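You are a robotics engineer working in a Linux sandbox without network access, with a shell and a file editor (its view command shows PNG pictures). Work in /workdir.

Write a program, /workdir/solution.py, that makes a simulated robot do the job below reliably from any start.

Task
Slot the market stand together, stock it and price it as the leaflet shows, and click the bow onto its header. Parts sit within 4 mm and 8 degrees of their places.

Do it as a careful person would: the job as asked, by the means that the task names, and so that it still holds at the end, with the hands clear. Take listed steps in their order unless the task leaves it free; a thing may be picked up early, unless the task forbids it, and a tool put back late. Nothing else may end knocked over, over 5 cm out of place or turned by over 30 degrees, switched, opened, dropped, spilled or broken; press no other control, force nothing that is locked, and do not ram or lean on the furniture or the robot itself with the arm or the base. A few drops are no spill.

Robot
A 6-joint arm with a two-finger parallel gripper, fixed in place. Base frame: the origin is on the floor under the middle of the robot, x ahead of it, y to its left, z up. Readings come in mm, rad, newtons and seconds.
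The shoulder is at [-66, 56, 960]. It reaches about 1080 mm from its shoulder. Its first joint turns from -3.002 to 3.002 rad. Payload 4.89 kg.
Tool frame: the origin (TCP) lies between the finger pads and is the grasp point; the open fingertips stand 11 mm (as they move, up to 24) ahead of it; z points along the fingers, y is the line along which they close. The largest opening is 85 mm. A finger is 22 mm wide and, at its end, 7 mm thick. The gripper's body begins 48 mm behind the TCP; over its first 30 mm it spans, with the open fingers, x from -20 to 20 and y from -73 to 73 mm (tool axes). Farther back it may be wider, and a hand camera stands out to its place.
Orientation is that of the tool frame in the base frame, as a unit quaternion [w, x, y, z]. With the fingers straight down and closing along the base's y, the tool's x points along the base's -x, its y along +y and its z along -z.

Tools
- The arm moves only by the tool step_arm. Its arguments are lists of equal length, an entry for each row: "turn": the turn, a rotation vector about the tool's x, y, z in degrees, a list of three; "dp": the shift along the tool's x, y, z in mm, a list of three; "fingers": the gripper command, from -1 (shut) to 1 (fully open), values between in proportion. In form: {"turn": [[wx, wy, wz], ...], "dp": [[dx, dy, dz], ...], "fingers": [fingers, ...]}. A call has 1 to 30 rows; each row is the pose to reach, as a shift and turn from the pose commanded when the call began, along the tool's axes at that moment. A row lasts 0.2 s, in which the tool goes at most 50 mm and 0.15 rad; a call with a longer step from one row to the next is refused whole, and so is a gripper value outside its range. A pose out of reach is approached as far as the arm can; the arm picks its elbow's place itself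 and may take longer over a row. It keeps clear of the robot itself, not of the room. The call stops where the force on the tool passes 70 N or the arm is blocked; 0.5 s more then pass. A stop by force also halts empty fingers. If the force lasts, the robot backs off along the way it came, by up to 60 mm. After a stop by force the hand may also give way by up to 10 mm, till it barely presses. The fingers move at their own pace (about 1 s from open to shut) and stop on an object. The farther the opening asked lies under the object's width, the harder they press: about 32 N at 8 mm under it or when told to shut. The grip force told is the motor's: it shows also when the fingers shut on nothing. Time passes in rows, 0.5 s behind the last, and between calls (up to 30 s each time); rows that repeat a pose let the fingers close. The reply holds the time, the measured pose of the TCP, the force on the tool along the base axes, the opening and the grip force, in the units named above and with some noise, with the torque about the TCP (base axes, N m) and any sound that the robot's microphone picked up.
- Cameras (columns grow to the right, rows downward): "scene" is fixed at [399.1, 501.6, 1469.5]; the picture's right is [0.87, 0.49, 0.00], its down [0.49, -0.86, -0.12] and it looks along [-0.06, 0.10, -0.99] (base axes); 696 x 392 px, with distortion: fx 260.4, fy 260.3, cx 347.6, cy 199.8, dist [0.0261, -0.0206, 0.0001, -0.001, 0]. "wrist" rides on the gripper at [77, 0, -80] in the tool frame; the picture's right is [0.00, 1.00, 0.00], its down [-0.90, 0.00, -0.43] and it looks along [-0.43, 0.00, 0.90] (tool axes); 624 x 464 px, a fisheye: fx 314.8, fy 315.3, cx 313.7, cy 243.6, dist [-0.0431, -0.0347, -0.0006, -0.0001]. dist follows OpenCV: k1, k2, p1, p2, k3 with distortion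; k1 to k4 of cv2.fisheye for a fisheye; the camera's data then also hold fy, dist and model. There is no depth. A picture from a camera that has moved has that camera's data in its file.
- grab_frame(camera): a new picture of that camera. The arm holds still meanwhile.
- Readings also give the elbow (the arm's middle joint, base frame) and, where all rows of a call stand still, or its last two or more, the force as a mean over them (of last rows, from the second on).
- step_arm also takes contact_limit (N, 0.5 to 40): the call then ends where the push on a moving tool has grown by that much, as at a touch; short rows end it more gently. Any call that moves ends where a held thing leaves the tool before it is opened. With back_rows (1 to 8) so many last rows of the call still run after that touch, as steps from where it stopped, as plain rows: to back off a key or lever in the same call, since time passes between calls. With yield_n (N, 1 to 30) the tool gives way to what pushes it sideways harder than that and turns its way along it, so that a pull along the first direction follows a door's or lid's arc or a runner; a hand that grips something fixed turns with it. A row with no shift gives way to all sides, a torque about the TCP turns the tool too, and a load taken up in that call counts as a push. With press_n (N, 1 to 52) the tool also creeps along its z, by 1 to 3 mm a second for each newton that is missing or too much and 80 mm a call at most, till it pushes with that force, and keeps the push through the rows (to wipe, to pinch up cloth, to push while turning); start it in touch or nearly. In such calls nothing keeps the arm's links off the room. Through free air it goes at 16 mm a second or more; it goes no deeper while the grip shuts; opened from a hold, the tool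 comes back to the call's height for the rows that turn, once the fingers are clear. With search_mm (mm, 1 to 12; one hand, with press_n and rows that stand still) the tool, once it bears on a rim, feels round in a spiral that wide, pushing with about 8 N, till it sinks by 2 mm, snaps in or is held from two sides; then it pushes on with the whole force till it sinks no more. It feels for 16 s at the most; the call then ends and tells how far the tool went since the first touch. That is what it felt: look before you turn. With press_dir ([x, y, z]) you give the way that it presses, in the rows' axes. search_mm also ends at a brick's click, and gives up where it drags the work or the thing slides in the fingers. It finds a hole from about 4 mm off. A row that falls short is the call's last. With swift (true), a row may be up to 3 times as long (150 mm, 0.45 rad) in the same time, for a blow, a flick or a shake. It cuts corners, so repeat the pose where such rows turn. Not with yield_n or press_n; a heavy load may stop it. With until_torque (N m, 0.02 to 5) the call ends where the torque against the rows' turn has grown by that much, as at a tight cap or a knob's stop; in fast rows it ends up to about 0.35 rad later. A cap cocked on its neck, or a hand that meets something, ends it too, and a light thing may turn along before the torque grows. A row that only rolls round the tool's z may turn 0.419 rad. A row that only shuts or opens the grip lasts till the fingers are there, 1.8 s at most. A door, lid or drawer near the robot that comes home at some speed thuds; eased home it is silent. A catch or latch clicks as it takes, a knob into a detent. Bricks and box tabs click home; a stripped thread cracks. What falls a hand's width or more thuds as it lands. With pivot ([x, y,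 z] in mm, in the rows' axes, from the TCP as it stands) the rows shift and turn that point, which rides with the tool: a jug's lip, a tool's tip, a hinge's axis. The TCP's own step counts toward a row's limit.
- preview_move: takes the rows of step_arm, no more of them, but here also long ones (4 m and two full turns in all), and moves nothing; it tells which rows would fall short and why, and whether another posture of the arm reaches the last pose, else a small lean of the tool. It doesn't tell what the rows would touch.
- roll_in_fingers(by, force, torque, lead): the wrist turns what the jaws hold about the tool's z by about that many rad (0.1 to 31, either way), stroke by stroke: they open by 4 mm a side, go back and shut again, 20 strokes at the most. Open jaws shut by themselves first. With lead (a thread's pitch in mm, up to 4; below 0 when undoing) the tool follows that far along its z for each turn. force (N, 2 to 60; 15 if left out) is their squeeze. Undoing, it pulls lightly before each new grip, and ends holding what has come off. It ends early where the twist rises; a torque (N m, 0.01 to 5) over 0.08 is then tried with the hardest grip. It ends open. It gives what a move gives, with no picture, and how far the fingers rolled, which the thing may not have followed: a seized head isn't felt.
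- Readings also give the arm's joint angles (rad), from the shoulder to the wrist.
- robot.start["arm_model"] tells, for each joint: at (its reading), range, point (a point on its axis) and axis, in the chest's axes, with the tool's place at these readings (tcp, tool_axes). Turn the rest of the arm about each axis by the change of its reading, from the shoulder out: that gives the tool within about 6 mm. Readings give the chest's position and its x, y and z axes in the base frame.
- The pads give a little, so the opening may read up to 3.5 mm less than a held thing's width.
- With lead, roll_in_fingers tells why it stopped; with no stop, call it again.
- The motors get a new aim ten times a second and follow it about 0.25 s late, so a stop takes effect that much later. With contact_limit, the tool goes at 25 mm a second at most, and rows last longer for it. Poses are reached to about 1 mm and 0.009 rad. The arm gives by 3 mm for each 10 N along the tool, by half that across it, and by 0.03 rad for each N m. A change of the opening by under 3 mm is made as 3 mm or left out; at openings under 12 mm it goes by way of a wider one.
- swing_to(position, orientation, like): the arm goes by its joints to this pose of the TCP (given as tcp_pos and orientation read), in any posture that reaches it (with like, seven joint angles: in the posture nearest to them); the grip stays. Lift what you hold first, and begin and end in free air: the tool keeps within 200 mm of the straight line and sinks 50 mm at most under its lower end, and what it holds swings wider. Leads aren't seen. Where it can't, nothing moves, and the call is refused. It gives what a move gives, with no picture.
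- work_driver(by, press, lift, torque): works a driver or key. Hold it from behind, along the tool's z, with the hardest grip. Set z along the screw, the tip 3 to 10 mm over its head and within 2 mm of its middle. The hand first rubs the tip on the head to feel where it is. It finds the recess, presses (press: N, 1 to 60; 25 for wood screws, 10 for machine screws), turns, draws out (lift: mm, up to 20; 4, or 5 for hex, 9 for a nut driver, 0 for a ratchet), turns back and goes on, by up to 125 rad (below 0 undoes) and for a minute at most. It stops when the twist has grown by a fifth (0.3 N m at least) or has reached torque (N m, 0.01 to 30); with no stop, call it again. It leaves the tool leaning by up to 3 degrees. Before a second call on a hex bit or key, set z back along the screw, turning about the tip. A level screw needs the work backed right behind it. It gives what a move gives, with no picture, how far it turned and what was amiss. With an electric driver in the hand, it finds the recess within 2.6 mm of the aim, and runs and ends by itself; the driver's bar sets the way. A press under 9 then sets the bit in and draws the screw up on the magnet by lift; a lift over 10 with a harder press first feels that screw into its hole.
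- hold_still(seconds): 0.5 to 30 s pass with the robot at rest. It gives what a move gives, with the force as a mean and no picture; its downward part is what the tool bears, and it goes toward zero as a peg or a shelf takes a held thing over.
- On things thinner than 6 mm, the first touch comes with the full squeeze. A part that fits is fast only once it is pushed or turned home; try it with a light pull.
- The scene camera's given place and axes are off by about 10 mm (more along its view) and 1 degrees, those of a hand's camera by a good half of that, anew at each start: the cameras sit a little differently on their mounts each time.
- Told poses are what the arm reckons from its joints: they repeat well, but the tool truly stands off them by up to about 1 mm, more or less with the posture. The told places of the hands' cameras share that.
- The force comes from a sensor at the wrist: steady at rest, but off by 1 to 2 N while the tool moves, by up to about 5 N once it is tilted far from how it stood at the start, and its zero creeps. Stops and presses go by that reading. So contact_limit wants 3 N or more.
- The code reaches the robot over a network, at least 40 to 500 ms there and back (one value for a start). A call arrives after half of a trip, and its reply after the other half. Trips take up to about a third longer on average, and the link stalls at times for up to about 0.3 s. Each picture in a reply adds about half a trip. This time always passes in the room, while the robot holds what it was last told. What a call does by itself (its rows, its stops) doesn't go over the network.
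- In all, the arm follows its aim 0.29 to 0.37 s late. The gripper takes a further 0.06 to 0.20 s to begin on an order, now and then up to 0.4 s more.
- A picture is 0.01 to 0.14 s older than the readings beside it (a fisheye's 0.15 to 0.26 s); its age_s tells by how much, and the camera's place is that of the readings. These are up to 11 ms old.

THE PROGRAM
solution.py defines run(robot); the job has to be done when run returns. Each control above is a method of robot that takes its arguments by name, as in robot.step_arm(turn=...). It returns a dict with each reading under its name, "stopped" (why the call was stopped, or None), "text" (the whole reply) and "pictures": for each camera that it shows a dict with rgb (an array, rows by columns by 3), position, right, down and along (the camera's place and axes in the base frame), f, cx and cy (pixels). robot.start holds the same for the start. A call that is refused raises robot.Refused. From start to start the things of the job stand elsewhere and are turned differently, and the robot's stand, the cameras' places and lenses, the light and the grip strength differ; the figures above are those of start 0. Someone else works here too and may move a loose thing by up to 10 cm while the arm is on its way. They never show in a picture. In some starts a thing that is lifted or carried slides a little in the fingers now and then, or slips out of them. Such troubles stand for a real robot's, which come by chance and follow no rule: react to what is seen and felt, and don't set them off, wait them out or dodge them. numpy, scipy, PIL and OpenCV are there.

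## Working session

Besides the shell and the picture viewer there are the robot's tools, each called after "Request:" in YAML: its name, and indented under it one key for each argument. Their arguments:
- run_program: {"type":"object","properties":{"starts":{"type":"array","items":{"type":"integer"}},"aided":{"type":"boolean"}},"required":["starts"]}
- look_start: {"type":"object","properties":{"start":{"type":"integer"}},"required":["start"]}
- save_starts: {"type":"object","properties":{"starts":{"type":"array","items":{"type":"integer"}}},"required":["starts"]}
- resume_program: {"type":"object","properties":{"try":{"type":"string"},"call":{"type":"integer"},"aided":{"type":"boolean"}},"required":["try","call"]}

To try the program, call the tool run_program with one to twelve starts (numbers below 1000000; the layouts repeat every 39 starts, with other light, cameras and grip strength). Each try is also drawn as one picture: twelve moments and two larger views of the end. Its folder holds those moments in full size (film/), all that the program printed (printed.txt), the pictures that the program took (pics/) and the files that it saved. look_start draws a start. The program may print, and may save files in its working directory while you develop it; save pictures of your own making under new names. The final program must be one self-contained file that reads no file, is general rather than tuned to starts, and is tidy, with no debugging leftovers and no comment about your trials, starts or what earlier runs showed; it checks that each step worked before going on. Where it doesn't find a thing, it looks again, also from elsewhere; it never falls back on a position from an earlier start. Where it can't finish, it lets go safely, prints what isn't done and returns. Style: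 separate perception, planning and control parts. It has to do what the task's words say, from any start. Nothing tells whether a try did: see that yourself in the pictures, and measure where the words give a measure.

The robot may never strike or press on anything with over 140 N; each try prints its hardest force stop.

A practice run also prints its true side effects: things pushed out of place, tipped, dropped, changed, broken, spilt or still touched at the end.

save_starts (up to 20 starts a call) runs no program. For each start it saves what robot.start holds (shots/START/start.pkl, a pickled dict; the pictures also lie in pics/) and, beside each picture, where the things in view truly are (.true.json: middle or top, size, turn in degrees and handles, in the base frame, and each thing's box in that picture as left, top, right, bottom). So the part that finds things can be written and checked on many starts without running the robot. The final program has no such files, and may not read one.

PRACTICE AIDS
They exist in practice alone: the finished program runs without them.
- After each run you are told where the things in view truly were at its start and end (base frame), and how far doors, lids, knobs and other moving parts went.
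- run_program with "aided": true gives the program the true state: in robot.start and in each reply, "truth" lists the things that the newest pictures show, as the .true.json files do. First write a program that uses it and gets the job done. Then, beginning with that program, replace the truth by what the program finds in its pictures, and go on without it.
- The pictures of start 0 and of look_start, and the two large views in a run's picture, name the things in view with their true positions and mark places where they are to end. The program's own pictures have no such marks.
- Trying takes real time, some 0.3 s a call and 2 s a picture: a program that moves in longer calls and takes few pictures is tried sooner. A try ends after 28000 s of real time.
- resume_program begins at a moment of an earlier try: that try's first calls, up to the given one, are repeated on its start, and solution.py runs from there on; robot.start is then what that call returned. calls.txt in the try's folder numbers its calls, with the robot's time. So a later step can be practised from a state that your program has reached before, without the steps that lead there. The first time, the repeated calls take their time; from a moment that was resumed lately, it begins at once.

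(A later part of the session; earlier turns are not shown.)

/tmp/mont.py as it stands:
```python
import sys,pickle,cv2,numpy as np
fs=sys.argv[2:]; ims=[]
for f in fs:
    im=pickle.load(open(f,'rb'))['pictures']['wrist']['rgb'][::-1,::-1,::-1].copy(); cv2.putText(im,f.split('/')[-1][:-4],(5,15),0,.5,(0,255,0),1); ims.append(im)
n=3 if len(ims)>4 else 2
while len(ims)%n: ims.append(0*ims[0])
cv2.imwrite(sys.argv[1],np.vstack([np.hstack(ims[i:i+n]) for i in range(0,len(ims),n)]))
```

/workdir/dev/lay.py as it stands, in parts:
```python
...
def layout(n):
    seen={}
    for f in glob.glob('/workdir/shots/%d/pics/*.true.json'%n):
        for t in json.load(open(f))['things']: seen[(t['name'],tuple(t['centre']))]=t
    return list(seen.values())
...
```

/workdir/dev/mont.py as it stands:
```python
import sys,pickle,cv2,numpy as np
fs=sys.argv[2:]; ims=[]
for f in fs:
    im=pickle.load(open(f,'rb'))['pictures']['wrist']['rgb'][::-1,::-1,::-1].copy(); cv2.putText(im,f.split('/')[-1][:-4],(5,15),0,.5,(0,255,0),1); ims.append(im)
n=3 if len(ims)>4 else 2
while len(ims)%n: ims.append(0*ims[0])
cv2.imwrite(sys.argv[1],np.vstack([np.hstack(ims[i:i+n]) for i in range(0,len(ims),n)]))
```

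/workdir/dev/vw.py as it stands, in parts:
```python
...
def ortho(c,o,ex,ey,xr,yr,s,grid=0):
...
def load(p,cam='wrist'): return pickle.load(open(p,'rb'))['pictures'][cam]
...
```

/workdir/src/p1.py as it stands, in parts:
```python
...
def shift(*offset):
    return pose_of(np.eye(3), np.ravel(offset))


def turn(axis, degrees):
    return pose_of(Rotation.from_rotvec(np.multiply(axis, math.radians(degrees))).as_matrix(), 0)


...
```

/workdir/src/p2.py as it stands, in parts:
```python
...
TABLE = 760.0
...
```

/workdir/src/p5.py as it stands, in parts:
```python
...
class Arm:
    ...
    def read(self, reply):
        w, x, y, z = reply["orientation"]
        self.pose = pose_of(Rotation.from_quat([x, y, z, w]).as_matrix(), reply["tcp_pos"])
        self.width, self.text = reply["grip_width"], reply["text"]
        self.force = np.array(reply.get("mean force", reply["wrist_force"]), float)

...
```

Request:
run_program:
  starts: [31,22,9,28,3,10,19,26,27,34,38,29]
  aided: true

```text
start 31: the program ran to its end; ended at 43 s after 34 calls; force stops 0; side effects: none; picture: runs/023_start31/film.png
truly, at the start (base frame, mm): plywood stand base middle [510.0, 676.0, 769.0], turned -46.0 degrees; stepped side middle [638.0, 559.0, 884.0], turned -45.0 degrees; stepped side middle [663.0, 533.0, 884.0], turned -45.0 degrees; pink header board middle [849.0, 590.0, 799.0], turned -45.0 degrees; teal name strip middle [828.0, 569.0, 781.0], turned -45.0 degrees; white stand shelf middle [203.0, 842.0, 783.0], turned 134.0 degrees; pink bath fizzer middle [713.0, 422.0, 790.0], turned -45.0 degrees; blue bath fizzer middle [757.0, 378.0, 790.0], turned -45.0 degrees; yellow bath fizzer middle [669.0, 465.0, 790.0], turned -45.0 degrees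; yellow price card middle [667.0, 389.0, 792.0], turned -45.0 degrees; white stand shelf middle [297.0, 891.0, 783.0], turned -46.0 degrees; green votive candle middle [803.0, 425.0, 793.0], turned -45.0 degrees; orange votive candle middle [715.0, 512.0, 793.0], turned -45.0 degrees; purple votive candle middle [759.0, 468.0, 793.0], turned -45.0 degrees; green price card middle [707.0, 349.0, 792.0], turned -45.0 degrees; white stand shelf middle [358.0, 950.0, 783.0], turned -46.0 degrees
truly, at the end (base frame, mm): plywood stand base middle [510.0, 676.0, 769.0], turned -46.0 degrees; stepped side middle [638.0, 559.0, 884.0], turned -45.0 degrees; stepped side middle [663.0, 533.0, 884.0], turned -45.0 degrees; pink header board middle [849.0, 590.0, 799.0], turned -45.0 degrees; teal name strip middle [828.0, 569.0, 781.0], turned -45.0 degrees; white stand shelf middle [203.0, 842.0, 783.0], turned 134.0 degrees; pink bath fizzer middle [713.0, 422.0, 790.0], turned -45.0 degrees; blue bath fizzer middle [757.0, 378.0, 790.0], turned -45.0 degrees; yellow bath fizzer middle [669.0, 465.0, 790.0], turned -45.0 degrees; yellow price card middle [667.0, 389.0, 792.0], turned -45.0 degrees; white stand shelf middle [297.0, 891.0, 783.0], turned -46.0 degrees; green votive candle middle [803.0, 425.0, 793.0], turned -45.0 degrees; orange votive candle middle [715.0, 512.0, 793.0], turned -45.0 degrees; purple votive candle middle [759.0, 468.0, 793.0], turned -45.0 degrees; green price card middle [707.0, 349.0, 792.0], turned -45.0 degrees; white stand shelf middle [358.0, 950.0, 783.0], turned -46.0 degrees

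start 22: the program ran to its end; ended at 42 s after 34 calls; force stops 0; side effects: none; picture: runs/023_start22/film.png
truly, at the start (base frame, mm): plywood stand base middle [286.0, 640.0, 769.0], turned -44.0 degrees; stepped side middle [416.0, 498.0, 884.0], turned -45.0 degrees; stepped side middle [442.0, 473.0, 884.0], turned -45.0 degrees; pink header board middle [627.0, 528.0, 799.0], turned -45.0 degrees; teal name strip middle [607.0, 508.0, 781.0], turned -45.0 degrees; white stand shelf middle [-21.0, 816.0, 783.0], turned 126.0 degrees; pink bath fizzer middle [491.0, 361.0, 790.0], turned -45.0 degrees; blue bath fizzer middle [535.0, 317.0, 790.0], turned -45.0 degrees; yellow bath fizzer middle [447.0, 404.0, 790.0], turned -45.0 degrees; yellow price card middle [444.0, 328.0, 792.0], turned -45.0 degrees; white stand shelf middle [65.0, 845.0, 783.0], turned -48.0 degrees; green votive candle middle [581.0, 363.0, 793.0], turned -45.0 degrees; orange votive candle middle [494.0, 451.0, 793.0], turned -45.0 degrees; purple votive candle middle [537.0, 407.0, 793.0], turned -45.0 degrees; green price card middle [485.0, 288.0, 792.0], turned -45.0 degrees; white stand shelf middle [128.0, 903.0, 783.0], turned -48.0 degrees
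truly, at the end (base frame, mm): plywood stand base middle [286.0, 640.0, 769.0], turned -44.0 degrees; stepped side middle [416.0, 498.0, 884.0], turned -45.0 degrees; stepped side middle [442.0, 473.0, 884.0], turned -45.0 degrees; pink header board middle [627.0, 528.0, 799.0], turned -45.0 degrees; teal name strip middle [607.0, 508.0, 781.0], turned -45.0 degrees; white stand shelf middle [-21.0, 816.0, 783.0], turned 126.0 degrees; pink bath fizzer middle [491.0, 361.0, 790.0], turned -45.0 degrees; blue bath fizzer middle [535.0, 317.0, 790.0], turned -45.0 degrees; yellow bath fizzer middle [447.0, 404.0, 790.0], turned -45.0 degrees; yellow price card middle [444.0, 328.0, 792.0], turned -45.0 degrees; white stand shelf middle [65.0, 845.0, 783.0], turned -48.0 degrees; green votive candle middle [581.0, 363.0, 793.0], turned -45.0 degrees; orange votive candle middle [494.0, 451.0, 793.0], turned -45.0 degrees; purple votive candle middle [537.0, 407.0, 793.0], turned -45.0 degrees; green price card middle [485.0, 288.0, 792.0], turned -45.0 degrees; white stand shelf middle [128.0, 903.0, 783.0], turned -48.0 degrees

start 9: the program ran to its end; ended at 42 s after 34 calls; force stops 0; side effects: none; picture: runs/023_start9/film.png
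truly, at the start (base frame, mm): plywood stand base middle [290.0, 683.0, 769.0], turned -46.0 degrees; stepped side middle [420.0, 554.0, 884.0], turned -42.0 degrees; stepped side middle [446.0, 530.0, 884.0], turned -42.0 degrees; pink header board middle [629.0, 595.0, 799.0], turned -42.0 degrees; teal name strip middle [609.0, 573.0, 781.0], turned -42.0 degrees; white stand shelf middle [23.0, 844.0, 783.0], turned -43.0 degrees; pink bath fizzer middle [501.0, 420.0, 790.0], turned -42.0 degrees; blue bath fizzer middle [547.0, 379.0, 790.0], turned -42.0 degrees; yellow bath fizzer middle [455.0, 462.0, 790.0], turned -42.0 degrees; yellow price card middle [456.0, 386.0, 792.0], turned -42.0 degrees; white stand shelf middle [42.0, 919.0, 783.0], turned -43.0 degrees; green votive candle middle [591.0, 428.0, 793.0], turned -42.0 degrees; orange votive candle middle [499.0, 511.0, 793.0], turned -42.0 degrees; purple votive candle middle [545.0, 469.0, 793.0], turned -42.0 degrees; green price card middle [499.0, 347.0, 792.0], turned -42.0 degrees; white stand shelf middle [140.0, 968.0, 783.0], turned -43.0 degrees
truly, at the end (base frame, mm): plywood stand base middle [290.0, 683.0, 769.0], turned -46.0 degrees; stepped side middle [420.0, 554.0, 884.0], turned -42.0 degrees; stepped side middle [446.0, 530.0, 884.0], turned -42.0 degrees; pink header board middle [629.0, 595.0, 799.0], turned -42.0 degrees; teal name strip middle [609.0, 573.0, 781.0], turned -42.0 degrees; white stand shelf middle [23.0, 844.0, 783.0], turned -43.0 degrees; pink bath fizzer middle [501.0, 420.0, 790.0], turned -42.0 degrees; blue bath fizzer middle [547.0, 379.0, 790.0], turned -42.0 degrees; yellow bath fizzer middle [455.0, 462.0, 790.0], turned -42.0 degrees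; yellow price card middle [456.0, 386.0, 792.0], turned -42.0 degrees; white stand shelf middle [42.0, 919.0, 783.0], turned -43.0 degrees; green votive candle middle [591.0, 428.0, 793.0], turned -42.0 degrees; orange votive candle middle [499.0, 511.0, 793.0], turned -42.0 degrees; purple votive candle middle [545.0, 469.0, 793.0], turned -42.0 degrees; green price card middle [499.0, 347.0, 792.0], turned -42.0 degrees; white stand shelf middle [140.0, 968.0, 783.0], turned -43.0 degrees

start 28: the program ran to its end; ended at 38 s after 34 calls; force stops 0; side effects: none; picture: runs/023_start28/film.png
truly, at the start (base frame, mm): plywood stand base middle [332.0, 653.0, 769.0], turned -40.0 degrees; stepped side middle [463.0, 531.0, 884.0], turned -45.0 degrees; stepped side middle [488.0, 506.0, 884.0], turned -45.0 degrees; pink header board middle [674.0, 562.0, 799.0], turned -45.0 degrees; teal name strip middle [654.0, 541.0, 781.0], turned -45.0 degrees; white stand shelf middle [39.0, 793.0, 783.0], turned 127.0 degrees; pink bath fizzer middle [538.0, 394.0, 790.0], turned -45.0 degrees; blue bath fizzer middle [582.0, 350.0, 790.0], turned -45.0 degrees; yellow bath fizzer middle [494.0, 438.0, 790.0], turned -45.0 degrees; yellow price card middle [491.0, 362.0, 792.0], turned -45.0 degrees; white stand shelf middle [148.0, 861.0, 783.0], turned -43.0 degrees; green votive candle middle [628.0, 397.0, 793.0], turned -45.0 degrees; orange votive candle middle [540.0, 484.0, 793.0], turned -45.0 degrees; purple votive candle middle [584.0, 441.0, 793.0], turned -45.0 degrees; green price card middle [532.0, 321.0, 792.0], turned -45.0 degrees; white stand shelf middle [172.0, 943.0, 783.0], turned -45.0 degrees
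truly, at the end (base frame, mm): plywood stand base middle [332.0, 653.0, 769.0], turned -40.0 degrees; stepped side middle [463.0, 531.0, 884.0], turned -45.0 degrees; stepped side middle [488.0, 506.0, 884.0], turned -45.0 degrees; pink header board middle [674.0, 562.0, 799.0], turned -45.0 degrees; teal name strip middle [654.0, 541.0, 781.0], turned -45.0 degrees; white stand shelf middle [39.0, 793.0, 783.0], turned 127.0 degrees; pink bath fizzer middle [538.0, 394.0, 790.0], turned -45.0 degrees; blue bath fizzer middle [582.0, 350.0, 790.0], turned -45.0 degrees; yellow bath fizzer middle [494.0, 438.0, 790.0], turned -45.0 degrees; yellow price card middle [491.0, 362.0, 792.0], turned -45.0 degrees; white stand shelf middle [148.0, 861.0, 783.0], turned -43.0 degrees; green votive candle middle [628.0, 397.0, 793.0], turned -45.0 degrees; orange votive candle middle [540.0, 484.0, 793.0], turned -45.0 degrees; purple votive candle middle [584.0, 441.0, 793.0], turned -45.0 degrees; green price card middle [532.0, 321.0, 792.0], turned -45.0 degrees; white stand shelf middle [172.0, 943.0, 783.0], turned -45.0 degrees

start 3: the program ran to its end; ended at 51 s after 34 calls; force stops 0; side effects: stand bow on the floor; picture: runs/023_start3/film.png
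truly, at the start (base frame, mm): plywood stand base middle [444.0, 542.0, 769.0], turned -40.0 degrees; stepped side middle [559.0, 401.0, 884.0], turned -44.0 degrees; stepped side middle [585.0, 376.0, 884.0], turned -44.0 degrees; pink header board middle [770.0, 434.0, 799.0], turned -44.0 degrees; teal name strip middle [750.0, 413.0, 781.0], turned -44.0 degrees; white stand shelf middle [158.0, 708.0, 783.0], turned -49.0 degrees; pink bath fizzer middle [636.0, 265.0, 790.0], turned -44.0 degrees; blue bath fizzer middle [680.0, 221.0, 790.0], turned -44.0 degrees; yellow bath fizzer middle [591.0, 308.0, 790.0], turned -44.0 degrees; yellow price card middle [590.0, 232.0, 792.0], turned -44.0 degrees; white stand shelf middle [188.0, 789.0, 783.0], turned -48.0 degrees; green votive candle middle [726.0, 269.0, 793.0], turned -44.0 degrees; orange votive candle middle [637.0, 355.0, 793.0], turned -44.0 degrees; purple votive candle middle [682.0, 312.0, 793.0], turned -44.0 degrees; green price card middle [630.0, 192.0, 792.0], turned -44.0 degrees; white stand shelf middle [250.0, 846.0, 783.0], turned -48.0 degrees
truly, at the end (base frame, mm): plywood stand base middle [444.0, 542.0, 769.0], turned -40.0 degrees; stepped side middle [598.0, 353.0, 884.0], turned -49.0 degrees; stepped side middle [621.0, 326.0, 884.0], turned -49.0 degrees; pink header board middle [802.0, 380.0, 799.0], turned -49.0 degrees; teal name strip middle [780.0, 361.0, 781.0], turned -49.0 degrees; white stand shelf middle [158.0, 708.0, 783.0], turned -49.0 degrees; pink bath fizzer middle [655.0, 221.0, 790.0], turned -49.0 degrees; blue bath fizzer middle [696.0, 174.0, 790.0], turned -49.0 degrees; yellow bath fizzer middle [614.0, 267.0, 790.0], turned -49.0 degrees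; yellow price card middle [607.0, 191.0, 792.0], turned -49.0 degrees; white stand shelf middle [188.0, 789.0, 783.0], turned -48.0 degrees; green votive candle middle [746.0, 218.0, 793.0], turned -48.0 degrees; orange votive candle middle [664.0, 311.0, 793.0], turned -48.0 degrees; purple votive candle middle [705.0, 264.0, 793.0], turned -49.0 degrees; green price card middle [645.0, 149.0, 792.0], turned -49.0 degrees; white stand shelf middle [250.0, 846.0, 783.0], turned -48.0 degrees

start 10: the program ran to its end; ended at 41 s after 34 calls; force stops 0; side effects: none; picture: runs/023_start10/film.png
truly, at the start (base frame, mm): plywood stand base middle [492.0, 622.0, 769.0], turned -47.0 degrees; stepped side middle [628.0, 498.0, 884.0], turned -45.0 degrees; stepped side middle [654.0, 473.0, 884.0], turned -45.0 degrees; pink header board middle [839.0, 529.0, 799.0], turned -45.0 degrees; teal name strip middle [819.0, 508.0, 781.0], turned -45.0 degrees; white stand shelf middle [190.0, 808.0, 783.0], turned -40.0 degrees; pink bath fizzer middle [703.0, 361.0, 790.0], turned -45.0 degrees; blue bath fizzer middle [747.0, 317.0, 790.0], turned -45.0 degrees; yellow bath fizzer middle [659.0, 405.0, 790.0], turned -45.0 degrees; yellow price card middle [656.0, 329.0, 792.0], turned -45.0 degrees; green votive candle middle [793.0, 364.0, 793.0], turned -45.0 degrees; orange votive candle middle [706.0, 451.0, 793.0], turned -45.0 degrees; purple votive candle middle [754.0, 414.0, 793.0], turned 54.0 degrees; green price card middle [697.0, 288.0, 792.0], turned -45.0 degrees; blue mini lotion middle [752.0, 498.0, 804.0], turned -45.0 degrees; pink mini lotion middle [796.0, 454.0, 804.0], turned -45.0 degrees
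truly, at the end (base frame, mm): plywood stand base middle [492.0, 622.0, 769.0], turned -47.0 degrees; stepped side middle [628.0, 498.0, 884.0], turned -45.0 degrees; stepped side middle [654.0, 473.0, 884.0], turned -45.0 degrees; pink header board middle [839.0, 529.0, 799.0], turned -45.0 degrees; teal name strip middle [819.0, 508.0, 781.0], turned -45.0 degrees; white stand shelf middle [190.0, 808.0, 783.0], turned -40.0 degrees; pink bath fizzer middle [703.0, 361.0, 790.0], turned -45.0 degrees; blue bath fizzer middle [747.0, 317.0, 790.0], turned -45.0 degrees; yellow bath fizzer middle [659.0, 405.0, 790.0], turned -45.0 degrees; yellow price card middle [656.0, 329.0, 792.0], turned -45.0 degrees; white stand shelf middle [245.0, 873.0, 783.0], turned -40.0 degrees; green votive candle middle [793.0, 364.0, 793.0], turned -45.0 degrees; orange votive candle middle [706.0, 451.0, 793.0], turned -45.0 degrees; purple votive candle middle [754.0, 414.0, 793.0], turned 54.0 degrees; green price card middle [697.0, 288.0, 792.0], turned -45.0 degrees; white stand shelf middle [300.0, 938.0, 783.0], turned -40.0 degrees

start 19: the program ran to its end; ended at 54 s after 34 calls; force stops 0; side effects: none; picture: runs/023_start19/film.png
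truly, at the start (base frame, mm): plywood stand base middle [468.0, 652.0, 769.0], turned -47.0 degrees; stepped side middle [605.0, 527.0, 884.0], turned -48.0 degrees; stepped side middle [629.0, 500.0, 884.0], turned -48.0 degrees; pink header board middle [818.0, 546.0, 799.0], turned -48.0 degrees; teal name strip middle [796.0, 526.0, 781.0], turned -48.0 degrees; white stand shelf middle [175.0, 823.0, 783.0], turned -46.0 degrees; pink bath fizzer middle [673.0, 386.0, 790.0], turned -48.0 degrees; blue bath fizzer middle [714.0, 339.0, 790.0], turned -48.0 degrees; yellow bath fizzer middle [631.0, 432.0, 790.0], turned -48.0 degrees; yellow price card middle [624.0, 356.0, 792.0], turned -48.0 degrees; white stand shelf middle [236.0, 881.0, 783.0], turned -46.0 degrees; green votive candle middle [780.0, 380.0, 793.0], turned 130.0 degrees; orange votive candle middle [680.0, 476.0, 793.0], turned -48.0 degrees; purple votive candle middle [722.0, 430.0, 793.0], turned -48.0 degrees; green price card middle [663.0, 313.0, 792.0], turned -48.0 degrees; white stand shelf middle [297.0, 940.0, 783.0], turned -46.0 degrees
truly, at the end (base frame, mm): plywood stand base middle [468.0, 652.0, 769.0], turned -47.0 degrees; stepped side middle [605.0, 527.0, 884.0], turned -48.0 degrees; stepped side middle [629.0, 500.0, 884.0], turned -48.0 degrees; pink header board middle [818.0, 546.0, 799.0], turned -48.0 degrees; teal name strip middle [796.0, 526.0, 781.0], turned -48.0 degrees; white stand shelf middle [175.0, 823.0, 783.0], turned -46.0 degrees; pink bath fizzer middle [673.0, 386.0, 790.0], turned -48.0 degrees; blue bath fizzer middle [714.0, 339.0, 790.0], turned -48.0 degrees; yellow bath fizzer middle [631.0, 432.0, 790.0], turned -48.0 degrees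; yellow price card middle [624.0, 356.0, 792.0], turned -48.0 degrees; white stand shelf middle [236.0, 881.0, 783.0], turned -46.0 degrees; green votive candle middle [780.0, 380.0, 793.0], turned 130.0 degrees; orange votive candle middle [680.0, 476.0, 793.0], turned -48.0 degrees; purple votive candle middle [722.0, 430.0, 793.0], turned -48.0 degrees; green price card middle [663.0, 313.0, 792.0], turned -48.0 degrees; white stand shelf middle [297.0, 940.0, 783.0], turned -46.0 degrees

start 26: the program ran to its end; ended at 43 s after 34 calls; force stops 0; side effects: none; picture: runs/023_start26/film.png
truly, at the start (base frame, mm): plywood stand base middle [427.0, 563.0, 769.0], turned -47.0 degrees; stepped side middle [558.0, 427.0, 884.0], turned -45.0 degrees; stepped side middle [583.0, 402.0, 884.0], turned -45.0 degrees; pink header board middle [769.0, 457.0, 799.0], turned -45.0 degrees; teal name strip middle [748.0, 437.0, 781.0], turned -45.0 degrees; white stand shelf middle [118.0, 750.0, 783.0], turned -46.0 degrees; pink bath fizzer middle [632.0, 290.0, 790.0], turned -45.0 degrees; blue bath fizzer middle [676.0, 246.0, 790.0], turned -45.0 degrees; yellow bath fizzer middle [588.0, 334.0, 790.0], turned -45.0 degrees; yellow price card middle [586.0, 258.0, 792.0], turned -45.0 degrees; white stand shelf middle [179.0, 809.0, 783.0], turned -46.0 degrees; green votive candle middle [733.0, 291.0, 793.0], turned -57.0 degrees; orange votive candle middle [635.0, 380.0, 793.0], turned -45.0 degrees; purple votive candle middle [679.0, 337.0, 793.0], turned -45.0 degrees; green price card middle [626.0, 217.0, 792.0], turned -45.0 degrees; white stand shelf middle [241.0, 868.0, 783.0], turned -46.0 degrees
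truly, at the end (base frame, mm): plywood stand base middle [427.0, 563.0, 769.0], turned -47.0 degrees; stepped side middle [558.0, 427.0, 884.0], turned -45.0 degrees; stepped side middle [583.0, 402.0, 884.0], turned -45.0 degrees; pink header board middle [769.0, 457.0, 799.0], turned -45.0 degrees; teal name strip middle [748.0, 437.0, 781.0], turned -45.0 degrees; white stand shelf middle [118.0, 750.0, 783.0], turned -46.0 degrees; pink bath fizzer middle [632.0, 290.0, 790.0], turned -45.0 degrees; blue bath fizzer middle [676.0, 246.0, 790.0], turned -45.0 degrees; yellow bath fizzer middle [588.0, 334.0, 790.0], turned -45.0 degrees; white stand shelf middle [179.0, 809.0, 783.0], turned -46.0 degrees; green votive candle middle [733.0, 291.0, 793.0], turned -57.0 degrees; orange votive candle middle [635.0, 380.0, 793.0], turned -45.0 degrees; purple votive candle middle [679.0, 337.0, 793.0], turned -45.0 degrees; white stand shelf middle [241.0, 868.0, 783.0], turned -46.0 degrees; blue mini lotion middle [682.0, 427.0, 804.0], turned -45.0 degrees; pink mini lotion middle [725.0, 383.0, 804.0], turned -45.0 degrees

start 27: the program ran to its end; ended at 43 s after 34 calls; force stops 0; side effects: none; picture: runs/023_start27/film.png
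truly, at the start (base frame, mm): plywood stand base middle [475.0, 669.0, 769.0], turned -45.0 degrees; stepped side middle [592.0, 529.0, 884.0], turned -47.0 degrees; stepped side middle [616.0, 503.0, 884.0], turned -47.0 degrees; pink header board middle [804.0, 550.0, 799.0], turned -47.0 degrees; teal name strip middle [782.0, 531.0, 781.0], turned -47.0 degrees; white stand shelf middle [192.0, 823.0, 783.0], turned -45.0 degrees; pink bath fizzer middle [660.0, 389.0, 790.0], turned -47.0 degrees; blue bath fizzer middle [702.0, 343.0, 790.0], turned -47.0 degrees; yellow bath fizzer middle [605.0, 429.0, 790.0], turned -129.0 degrees; yellow price card middle [613.0, 358.0, 792.0], turned -47.0 degrees; white stand shelf middle [252.0, 883.0, 783.0], turned -45.0 degrees; green votive candle middle [751.0, 388.0, 793.0], turned -47.0 degrees; orange votive candle middle [667.0, 479.0, 793.0], turned -47.0 degrees; purple votive candle middle [709.0, 433.0, 793.0], turned -47.0 degrees; green price card middle [651.0, 316.0, 792.0], turned -47.0 degrees; white stand shelf middle [313.0, 943.0, 783.0], turned -45.0 degrees
truly, at the end (base frame, mm): plywood stand base middle [475.0, 669.0, 769.0], turned -45.0 degrees; stepped side middle [592.0, 529.0, 884.0], turned -47.0 degrees; stepped side middle [616.0, 503.0, 884.0], turned -47.0 degrees; pink header board middle [804.0, 550.0, 799.0], turned -47.0 degrees; teal name strip middle [782.0, 531.0, 781.0], turned -47.0 degrees; white stand shelf middle [192.0, 823.0, 783.0], turned -45.0 degrees; pink bath fizzer middle [660.0, 389.0, 790.0], turned -47.0 degrees; blue bath fizzer middle [702.0, 343.0, 790.0], turned -47.0 degrees; yellow bath fizzer middle [605.0, 429.0, 790.0], turned -129.0 degrees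; yellow price card middle [613.0, 358.0, 792.0], turned -47.0 degrees; white stand shelf middle [252.0, 883.0, 783.0], turned -45.0 degrees; green votive candle middle [751.0, 388.0, 793.0], turned -47.0 degrees; orange votive candle middle [667.0, 479.0, 793.0], turned -47.0 degrees; purple votive candle middle [709.0, 433.0, 793.0], turned -47.0 degrees; white stand shelf middle [313.0, 943.0, 783.0], turned -45.0 degrees; pink mini lotion middle [758.0, 478.0, 804.0], turned -47.0 degrees

start 34: the program ran to its end; ended at 57 s after 34 calls; force stops 0; side effects: none; picture: runs/023_start34/film.png
truly, at the start (base frame, mm): plywood stand base middle [403.0, 601.0, 769.0], turned -45.0 degrees; stepped side middle [518.0, 452.0, 884.0], turned -45.0 degrees; stepped side middle [543.0, 426.0, 884.0], turned -45.0 degrees; pink header board middle [729.0, 480.0, 799.0], turned -45.0 degrees; teal name strip middle [708.0, 460.0, 781.0], turned -45.0 degrees; white stand shelf middle [129.0, 709.0, 783.0], turned 145.0 degrees; pink bath fizzer middle [591.0, 314.0, 790.0], turned -45.0 degrees; blue bath fizzer middle [635.0, 270.0, 790.0], turned -45.0 degrees; yellow bath fizzer middle [548.0, 358.0, 790.0], turned -45.0 degrees; yellow price card middle [544.0, 282.0, 792.0], turned -45.0 degrees; white stand shelf middle [182.0, 812.0, 783.0], turned -45.0 degrees; green votive candle middle [682.0, 316.0, 793.0], turned -45.0 degrees; orange votive candle middle [595.0, 404.0, 793.0], turned -45.0 degrees; purple votive candle middle [638.0, 360.0, 793.0], turned -45.0 degrees; green price card middle [584.0, 241.0, 792.0], turned -45.0 degrees; white stand shelf middle [243.0, 872.0, 783.0], turned -45.0 degrees
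truly, at the end (base frame, mm): plywood stand base middle [403.0, 601.0, 769.0], turned -45.0 degrees; stepped side middle [518.0, 452.0, 884.0], turned -45.0 degrees; stepped side middle [543.0, 426.0, 884.0], turned -45.0 degrees; pink header board middle [729.0, 480.0, 799.0], turned -45.0 degrees; teal name strip middle [708.0, 460.0, 781.0], turned -45.0 degrees; white stand shelf middle [129.0, 709.0, 783.0], turned 145.0 degrees; pink bath fizzer middle [591.0, 314.0, 790.0], turned -45.0 degrees; blue bath fizzer middle [635.0, 270.0, 790.0], turned -45.0 degrees; yellow bath fizzer middle [548.0, 358.0, 790.0], turned -45.0 degrees; yellow price card middle [544.0, 282.0, 792.0], turned -45.0 degrees; white stand shelf middle [182.0, 812.0, 783.0], turned -45.0 degrees; green votive candle middle [682.0, 316.0, 793.0], turned -45.0 degrees; orange votive candle middle [595.0, 404.0, 793.0], turned -45.0 degrees; purple votive candle middle [638.0, 360.0, 793.0], turned -45.0 degrees; green price card middle [584.0, 241.0, 792.0], turned -45.0 degrees; white stand shelf middle [243.0, 872.0, 783.0], turned -45.0 degrees

start 38: the program ran to its end; ended at 45 s after 34 calls; force stops 0; side effects: none; picture: runs/023_start38/film.png
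truly, at the start (base frame, mm): plywood stand base middle [472.0, 661.0, 769.0], turned -42.0 degrees; stepped side middle [606.0, 525.0, 884.0], turned -45.0 degrees; stepped side middle [632.0, 499.0, 884.0], turned -45.0 degrees; pink header board middle [818.0, 554.0, 799.0], turned -45.0 degrees; teal name strip middle [797.0, 534.0, 781.0], turned -45.0 degrees; white stand shelf middle [185.0, 818.0, 783.0], turned -45.0 degrees; pink bath fizzer middle [681.0, 387.0, 790.0], turned -45.0 degrees; blue bath fizzer middle [724.0, 343.0, 790.0], turned -45.0 degrees; yellow bath fizzer middle [637.0, 431.0, 790.0], turned -45.0 degrees; yellow price card middle [634.0, 355.0, 792.0], turned -45.0 degrees; white stand shelf middle [246.0, 878.0, 783.0], turned -45.0 degrees; green votive candle middle [771.0, 390.0, 793.0], turned -45.0 degrees; orange votive candle middle [693.0, 483.0, 793.0], turned -130.0 degrees; purple votive candle middle [727.0, 434.0, 793.0], turned -45.0 degrees; green price card middle [674.0, 315.0, 792.0], turned -45.0 degrees; white stand shelf middle [284.0, 959.0, 783.0], turned 135.0 degrees
truly, at the end (base frame, mm): plywood stand base middle [472.0, 661.0, 769.0], turned -42.0 degrees; stepped side middle [606.0, 525.0, 884.0], turned -45.0 degrees; stepped side middle [632.0, 499.0, 884.0], turned -45.0 degrees; pink header board middle [818.0, 554.0, 799.0], turned -45.0 degrees; teal name strip middle [797.0, 534.0, 781.0], turned -45.0 degrees; white stand shelf middle [185.0, 818.0, 783.0], turned -45.0 degrees; pink bath fizzer middle [681.0, 387.0, 790.0], turned -45.0 degrees; blue bath fizzer middle [724.0, 343.0, 790.0], turned -45.0 degrees; yellow bath fizzer middle [637.0, 431.0, 790.0], turned -45.0 degrees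; yellow price card middle [634.0, 355.0, 792.0], turned -45.0 degrees; white stand shelf middle [246.0, 878.0, 783.0], turned -45.0 degrees; green votive candle middle [771.0, 390.0, 793.0], turned -45.0 degrees; orange votive candle middle [693.0, 483.0, 793.0], turned -130.0 degrees; purple votive candle middle [727.0, 434.0, 793.0], turned -45.0 degrees; green price card middle [674.0, 315.0, 792.0], turned -45.0 degrees; white stand shelf middle [284.0, 959.0, 783.0], turned 135.0 degrees

start 29: the program ran to its end; ended at 45 s after 34 calls; force stops 0; side effects: none; picture: runs/023_start29/film.png
truly, at the start (base frame, mm): plywood stand base middle [289.0, 713.0, 769.0], turned -46.0 degrees; stepped side middle [424.0, 564.0, 884.0], turned -50.0 degrees; stepped side middle [447.0, 537.0, 884.0], turned -50.0 degrees; pink header board middle [637.0, 576.0, 799.0], turned -50.0 degrees; teal name strip middle [615.0, 557.0, 781.0], turned -50.0 degrees; white stand shelf middle [9.0, 847.0, 783.0], turned -40.0 degrees; pink bath fizzer middle [486.0, 421.0, 790.0], turned -50.0 degrees; blue bath fizzer middle [526.0, 373.0, 790.0], turned -50.0 degrees; yellow bath fizzer middle [446.0, 468.0, 790.0], turned -50.0 degrees; yellow price card middle [437.0, 393.0, 792.0], turned -50.0 degrees; white stand shelf middle [64.0, 912.0, 783.0], turned -40.0 degrees; green votive candle middle [577.0, 415.0, 793.0], turned -50.0 degrees; orange votive candle middle [497.0, 511.0, 793.0], turned -50.0 degrees; purple votive candle middle [537.0, 463.0, 793.0], turned -50.0 degrees; green price card middle [474.0, 349.0, 792.0], turned -50.0 degrees; white stand shelf middle [119.0, 976.0, 783.0], turned -40.0 degrees
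truly, at the end (base frame, mm): plywood stand base middle [289.0, 713.0, 769.0], turned -46.0 degrees; stepped side middle [424.0, 564.0, 884.0], turned -50.0 degrees; stepped side middle [447.0, 537.0, 884.0], turned -50.0 degrees; pink header board middle [637.0, 576.0, 799.0], turned -50.0 degrees; teal name strip middle [615.0, 557.0, 781.0], turned -50.0 degrees; white stand shelf middle [9.0, 847.0, 783.0], turned -40.0 degrees; pink bath fizzer middle [486.0, 421.0, 790.0], turned -50.0 degrees; blue bath fizzer middle [526.0, 373.0, 790.0], turned -50.0 degrees; white stand shelf middle [64.0, 912.0, 783.0], turned -40.0 degrees; green votive candle middle [577.0, 415.0, 793.0], turned -50.0 degrees; orange votive candle middle [497.0, 511.0, 793.0], turned -50.0 degrees; purple votive candle middle [537.0, 463.0, 793.0], turned -50.0 degrees; green price card middle [474.0, 349.0, 792.0], turned -50.0 degrees; white stand shelf middle [119.0, 976.0, 783.0], turned -40.0 degrees; blue mini lotion middle [547.0, 553.0, 804.0], turned -50.0 degrees; pink mini lotion middle [587.0, 505.0, 804.0], turned -50.0 degrees
```

```bash
cd /workdir; R=runs/023_start3; cat $R/printed.txt | head; cat $R/log.txt; cut -c1-150 $R/calls.txt | head -40; python dev/mont.py view/m.png $R/p00[0-8].pkl
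```

```text
   pic 0 call 4
!! call 5 8.9 [808.2, 713.9, 984.0] the forearm leant on something, up to 10 N
!! call 5 8.9 [808.2, 713.9, 984.0] heard: thud
!! call 6 10.1 [808.7, 713.4, 984.3] the forearm leant on something, up to 11 N
   pic 1 call 7
!! call 8 13.3 [1004.5, 435.0, 1005.9] the forearm leant on something, up to 14 N
   pic 2 call 10
   pic 3 call 13
   pic 4 call 16
   pic 5 call 19
   pic 6 call 22
   pic 7 call 25
   pic 8 call 28
   pic 9 call 31
   pic 10 call 34
1 1.4 s step_arm
2 4.7 s step_arm
3 5.9 s step_arm
4 6.2 s grab_frame
5 8.9 s step_arm
6 10.1 s step_arm
7 10.4 s grab_frame
8 13.3 s step_arm
9 14.4 s step_arm
10 14.7 s grab_frame
11 17.4 s step_arm
12 18.6 s step_arm
13 18.9 s grab_frame
14 21.6 s step_arm
15 22.8 s step_arm
16 23.1 s grab_frame
17 25.9 s step_arm
18 27.0 s step_arm
19 27.3 s grab_frame
20 30.7 s step_arm
21 31.8 s step_arm
22 32.1 s grab_frame
23 35.1 s step_arm
24 36.2 s step_arm
25 36.5 s grab_frame
26 39.8 s step_arm
27 41.9 s step_arm
28 42.2 s grab_frame
29 45.1 s step_arm
30 46.3 s step_arm
31 46.6 s grab_frame
32 48.8 s step_arm
33 50.0 s step_arm
34 50.3 s grab_frame
```

View /workdir/view/m.png

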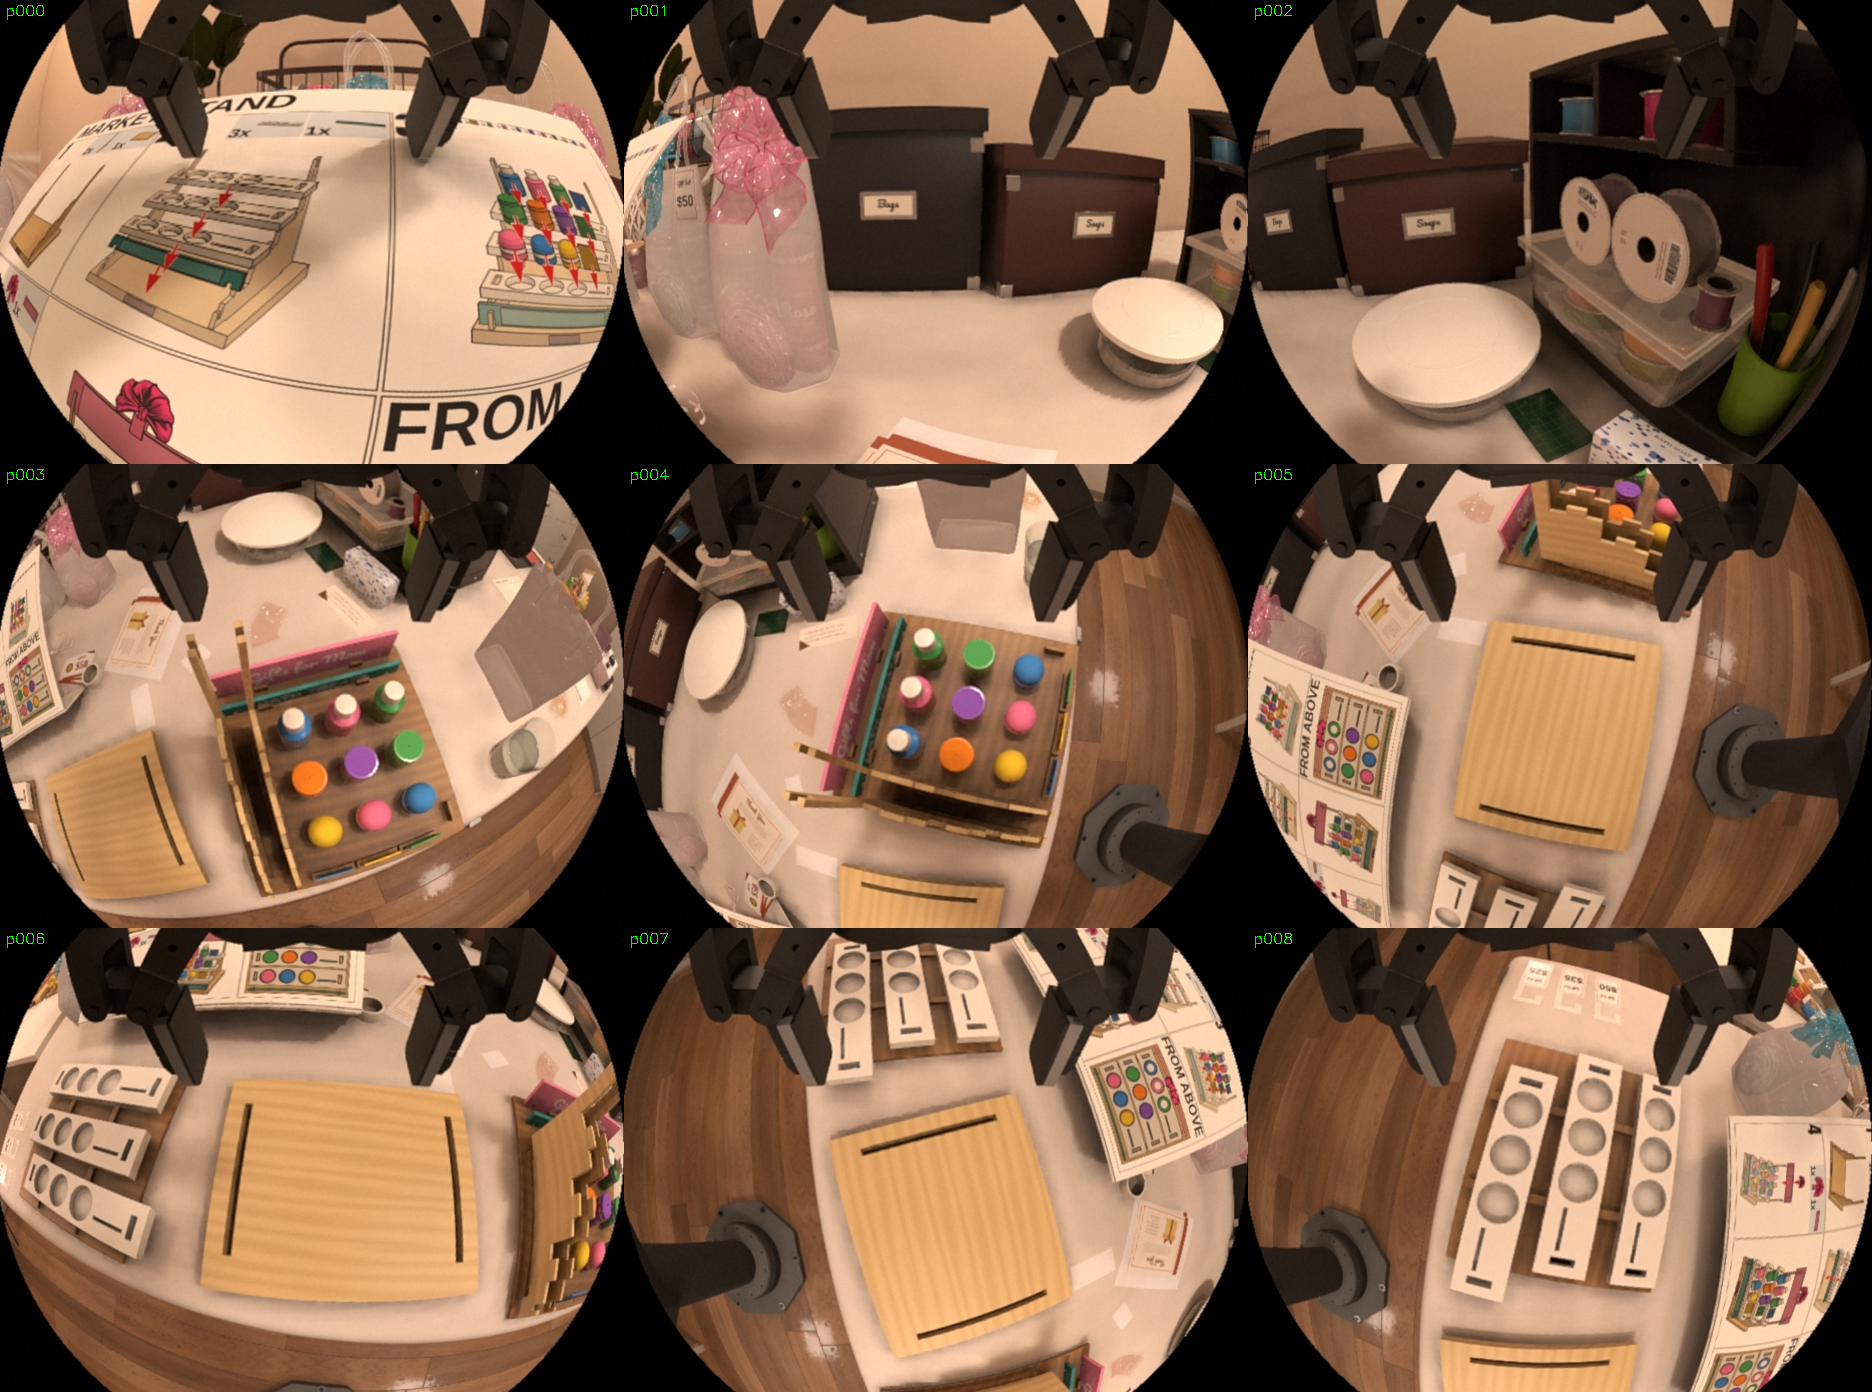

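```bash
cd /workdir; cat > /tmp/t.py <<'E'
exec(open('dev/tv.py').read()); sys.path.insert(0,'dev'); from lay import layout
for n in range(39):
    r=pickle.load(open('shots/%d/start.pkl'%n,'rb')); s=r['pictures']['scene']
    aim = s['position'] + s['along'] * (TABLE - s['position'][2]) / s['along'][2]
    b=[t for t in layout(n) if 'base' in t['name']][0]['centre']
    f=lambda p:'%d/%d'%(math.degrees(math.atan2(p[1],p[0])),math.hypot(p[0],p[1]))
    print(n,'aim',f(aim),'base',f(b),'tcp',f(r['tcp_pos']),int(r['tcp_pos'][2]),end=' | ' if n%3<2 else '\n')
E
python /tmp/t.py; grep -l leant runs/023*/log.txt; R=runs/023_start; python dev/mont.py view/m.png ${R}31/p00[0-3].pkl ${R}31/p00[69].pkl ${R}31/p010.pkl ${R}22/p010.pkl ${R}34/p001.pkl
```

```text
0 aim 58/677 base 51/806 tcp 75/503 1088 | 1 aim 65/622 base 61/677 tcp 36/609 1016 | 2 aim 44/516 base 64/734 tcp 28/560 1050
3 aim 41/1464 base 50/700 tcp 55/621 1056 | 4 aim 73/1040 base 66/685 tcp 5/538 1092 | 5 aim 63/1012 base 62/789 tcp 88/437 1098
6 aim 72/678 base 63/749 tcp 90/487 1030 | 7 aim 49/648 base 64/740 tcp 78/476 1106 | 8 aim 53/1145 base 54/801 tcp 38/554 1097
9 aim 54/514 base 66/742 tcp 31/494 1095 | 10 aim 23/554 base 51/793 tcp -10/524 1010 | 11 aim 68/580 base 62/797 tcp 45/605 1080
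12 aim 52/818 base 60/735 tcp 61/600 1018 | 13 aim 49/605 base 58/760 tcp 17/560 1038 | 14 aim 52/791 base 58/770 tcp 72/523 1093
15 aim 50/685 base 54/821 tcp 32/643 1093 | 16 aim 59/739 base 58/771 tcp 63/570 1092 | 17 aim 47/818 base 52/661 tcp -10/560 1094
18 aim 53/924 base 55/761 tcp 63/578 1095 | 19 aim 64/851 base 54/802 tcp 38/446 1031 | 20 aim 46/750 base 51/814 tcp -1/560 1085
21 aim 49/560 base 53/710 tcp 68/457 1099 | 22 aim 64/554 base 65/700 tcp 82/484 1013 | 23 aim 46/843 base 55/799 tcp 31/526 1065
24 aim 64/369 base 66/747 tcp 69/544 1040 | 25 aim 54/728 base 67/766 tcp 18/566 1071 | 26 aim 52/848 base 52/706 tcp 42/510 1096
27 aim 66/580 base 54/820 tcp 5/561 1025 | 28 aim 56/753 base 63/732 tcp 67/586 1019 | 29 aim 47/637 base 67/769 tcp 34/595 1067
30 aim 40/702 base 58/827 tcp 54/522 1052 | 31 aim 56/691 base 52/846 tcp 83/456 1065 | 32 aim 53/756 base 52/756 tcp 2/566 1046
33 aim 45/1199 base 55/814 tcp -3/560 1101 | 34 aim 15/779 base 56/723 tcp 53/527 1094 | 35 aim 56/951 base 55/769 tcp 26/437 1062
36 aim 57/866 base 61/686 tcp 25/615 1054 | 37 aim 78/661 base 67/748 tcp 89/432 1081 | 38 aim 39/554 base 54/812 tcp 17/560 1068
runs/023_start3/log.txt
```

View /workdir/view/m.png

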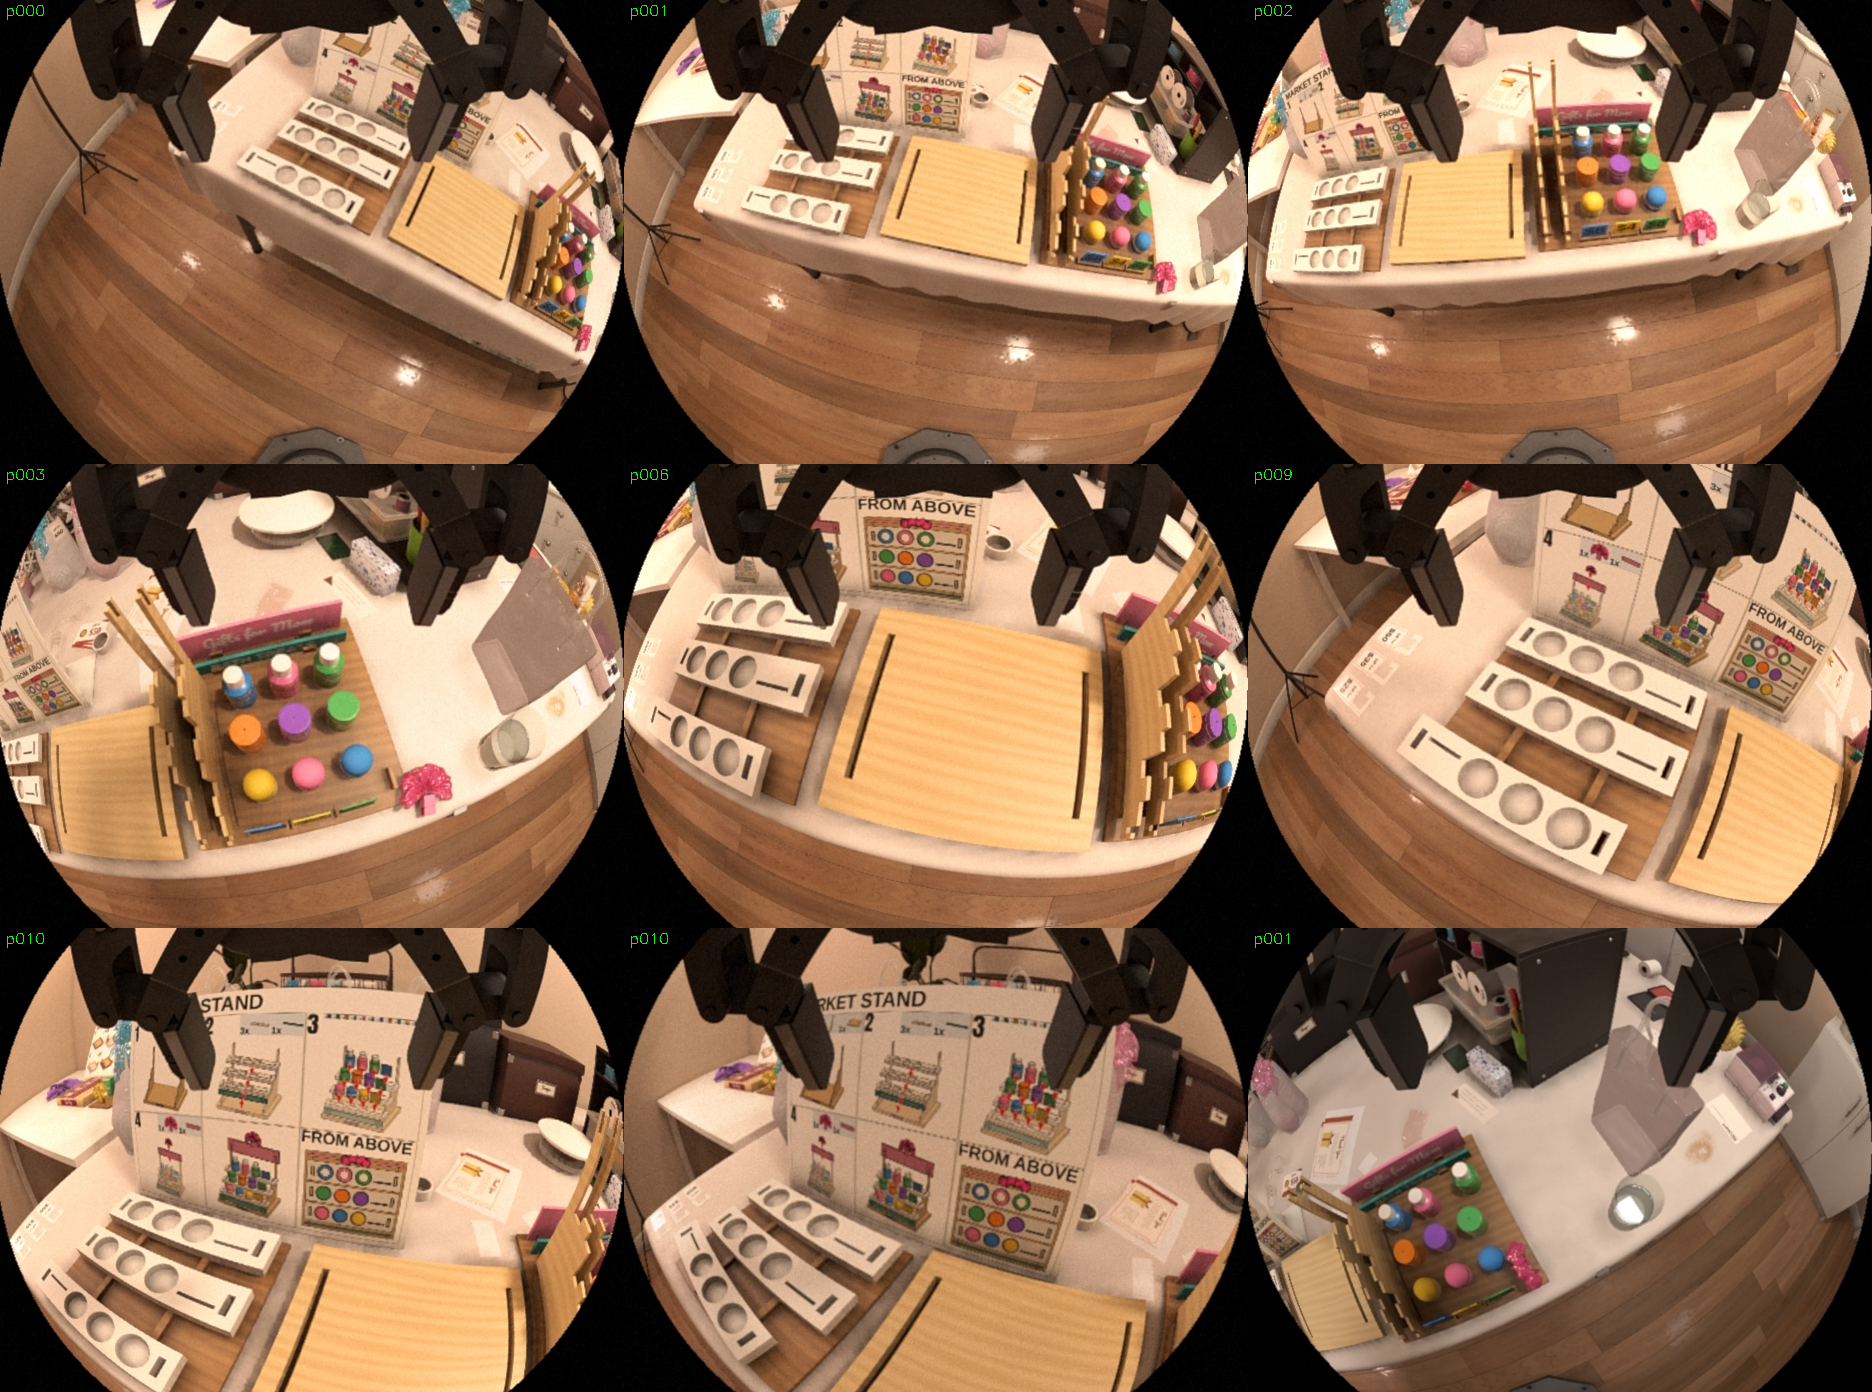

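```bash
cd /workdir; cat > /tmp/t.py <<'E'
exec(open('dev/tv.py').read()); sys.path.insert(0,'dev'); from lay import layout
import vw
ims=[]
for n in range(39):
    r=pickle.load(open('shots/%d/start.pkl'%n,'rb'))
    h=[t for t in layout(n) if 'header' in t['name']][0]; T=shift(h['centre'][0],h['centre'][1],790)@turn(Z,h['yaw'])
    f=glob.glob('runs/023_start%d/p003.pkl'%n)
    c=pickle.load(open(f[0],'rb'))['pictures']['wrist'] if f else r['pictures']['scene']
    im=vw.ortho(c,T[:3,3],T[:3,0],T[:3,1],(40,270),(-340,-130),1.0); cv2.putText(im,str(n),(3,15),0,.5,(0,255,0),2); ims.append(im)
ims.append(0*im)
cv2.imwrite('view/m.png',np.vstack([np.hstack(ims[i:i+8]) for i in range(0,40,8)]))
E
python /tmp/t.py
```

```text
(no output)
```

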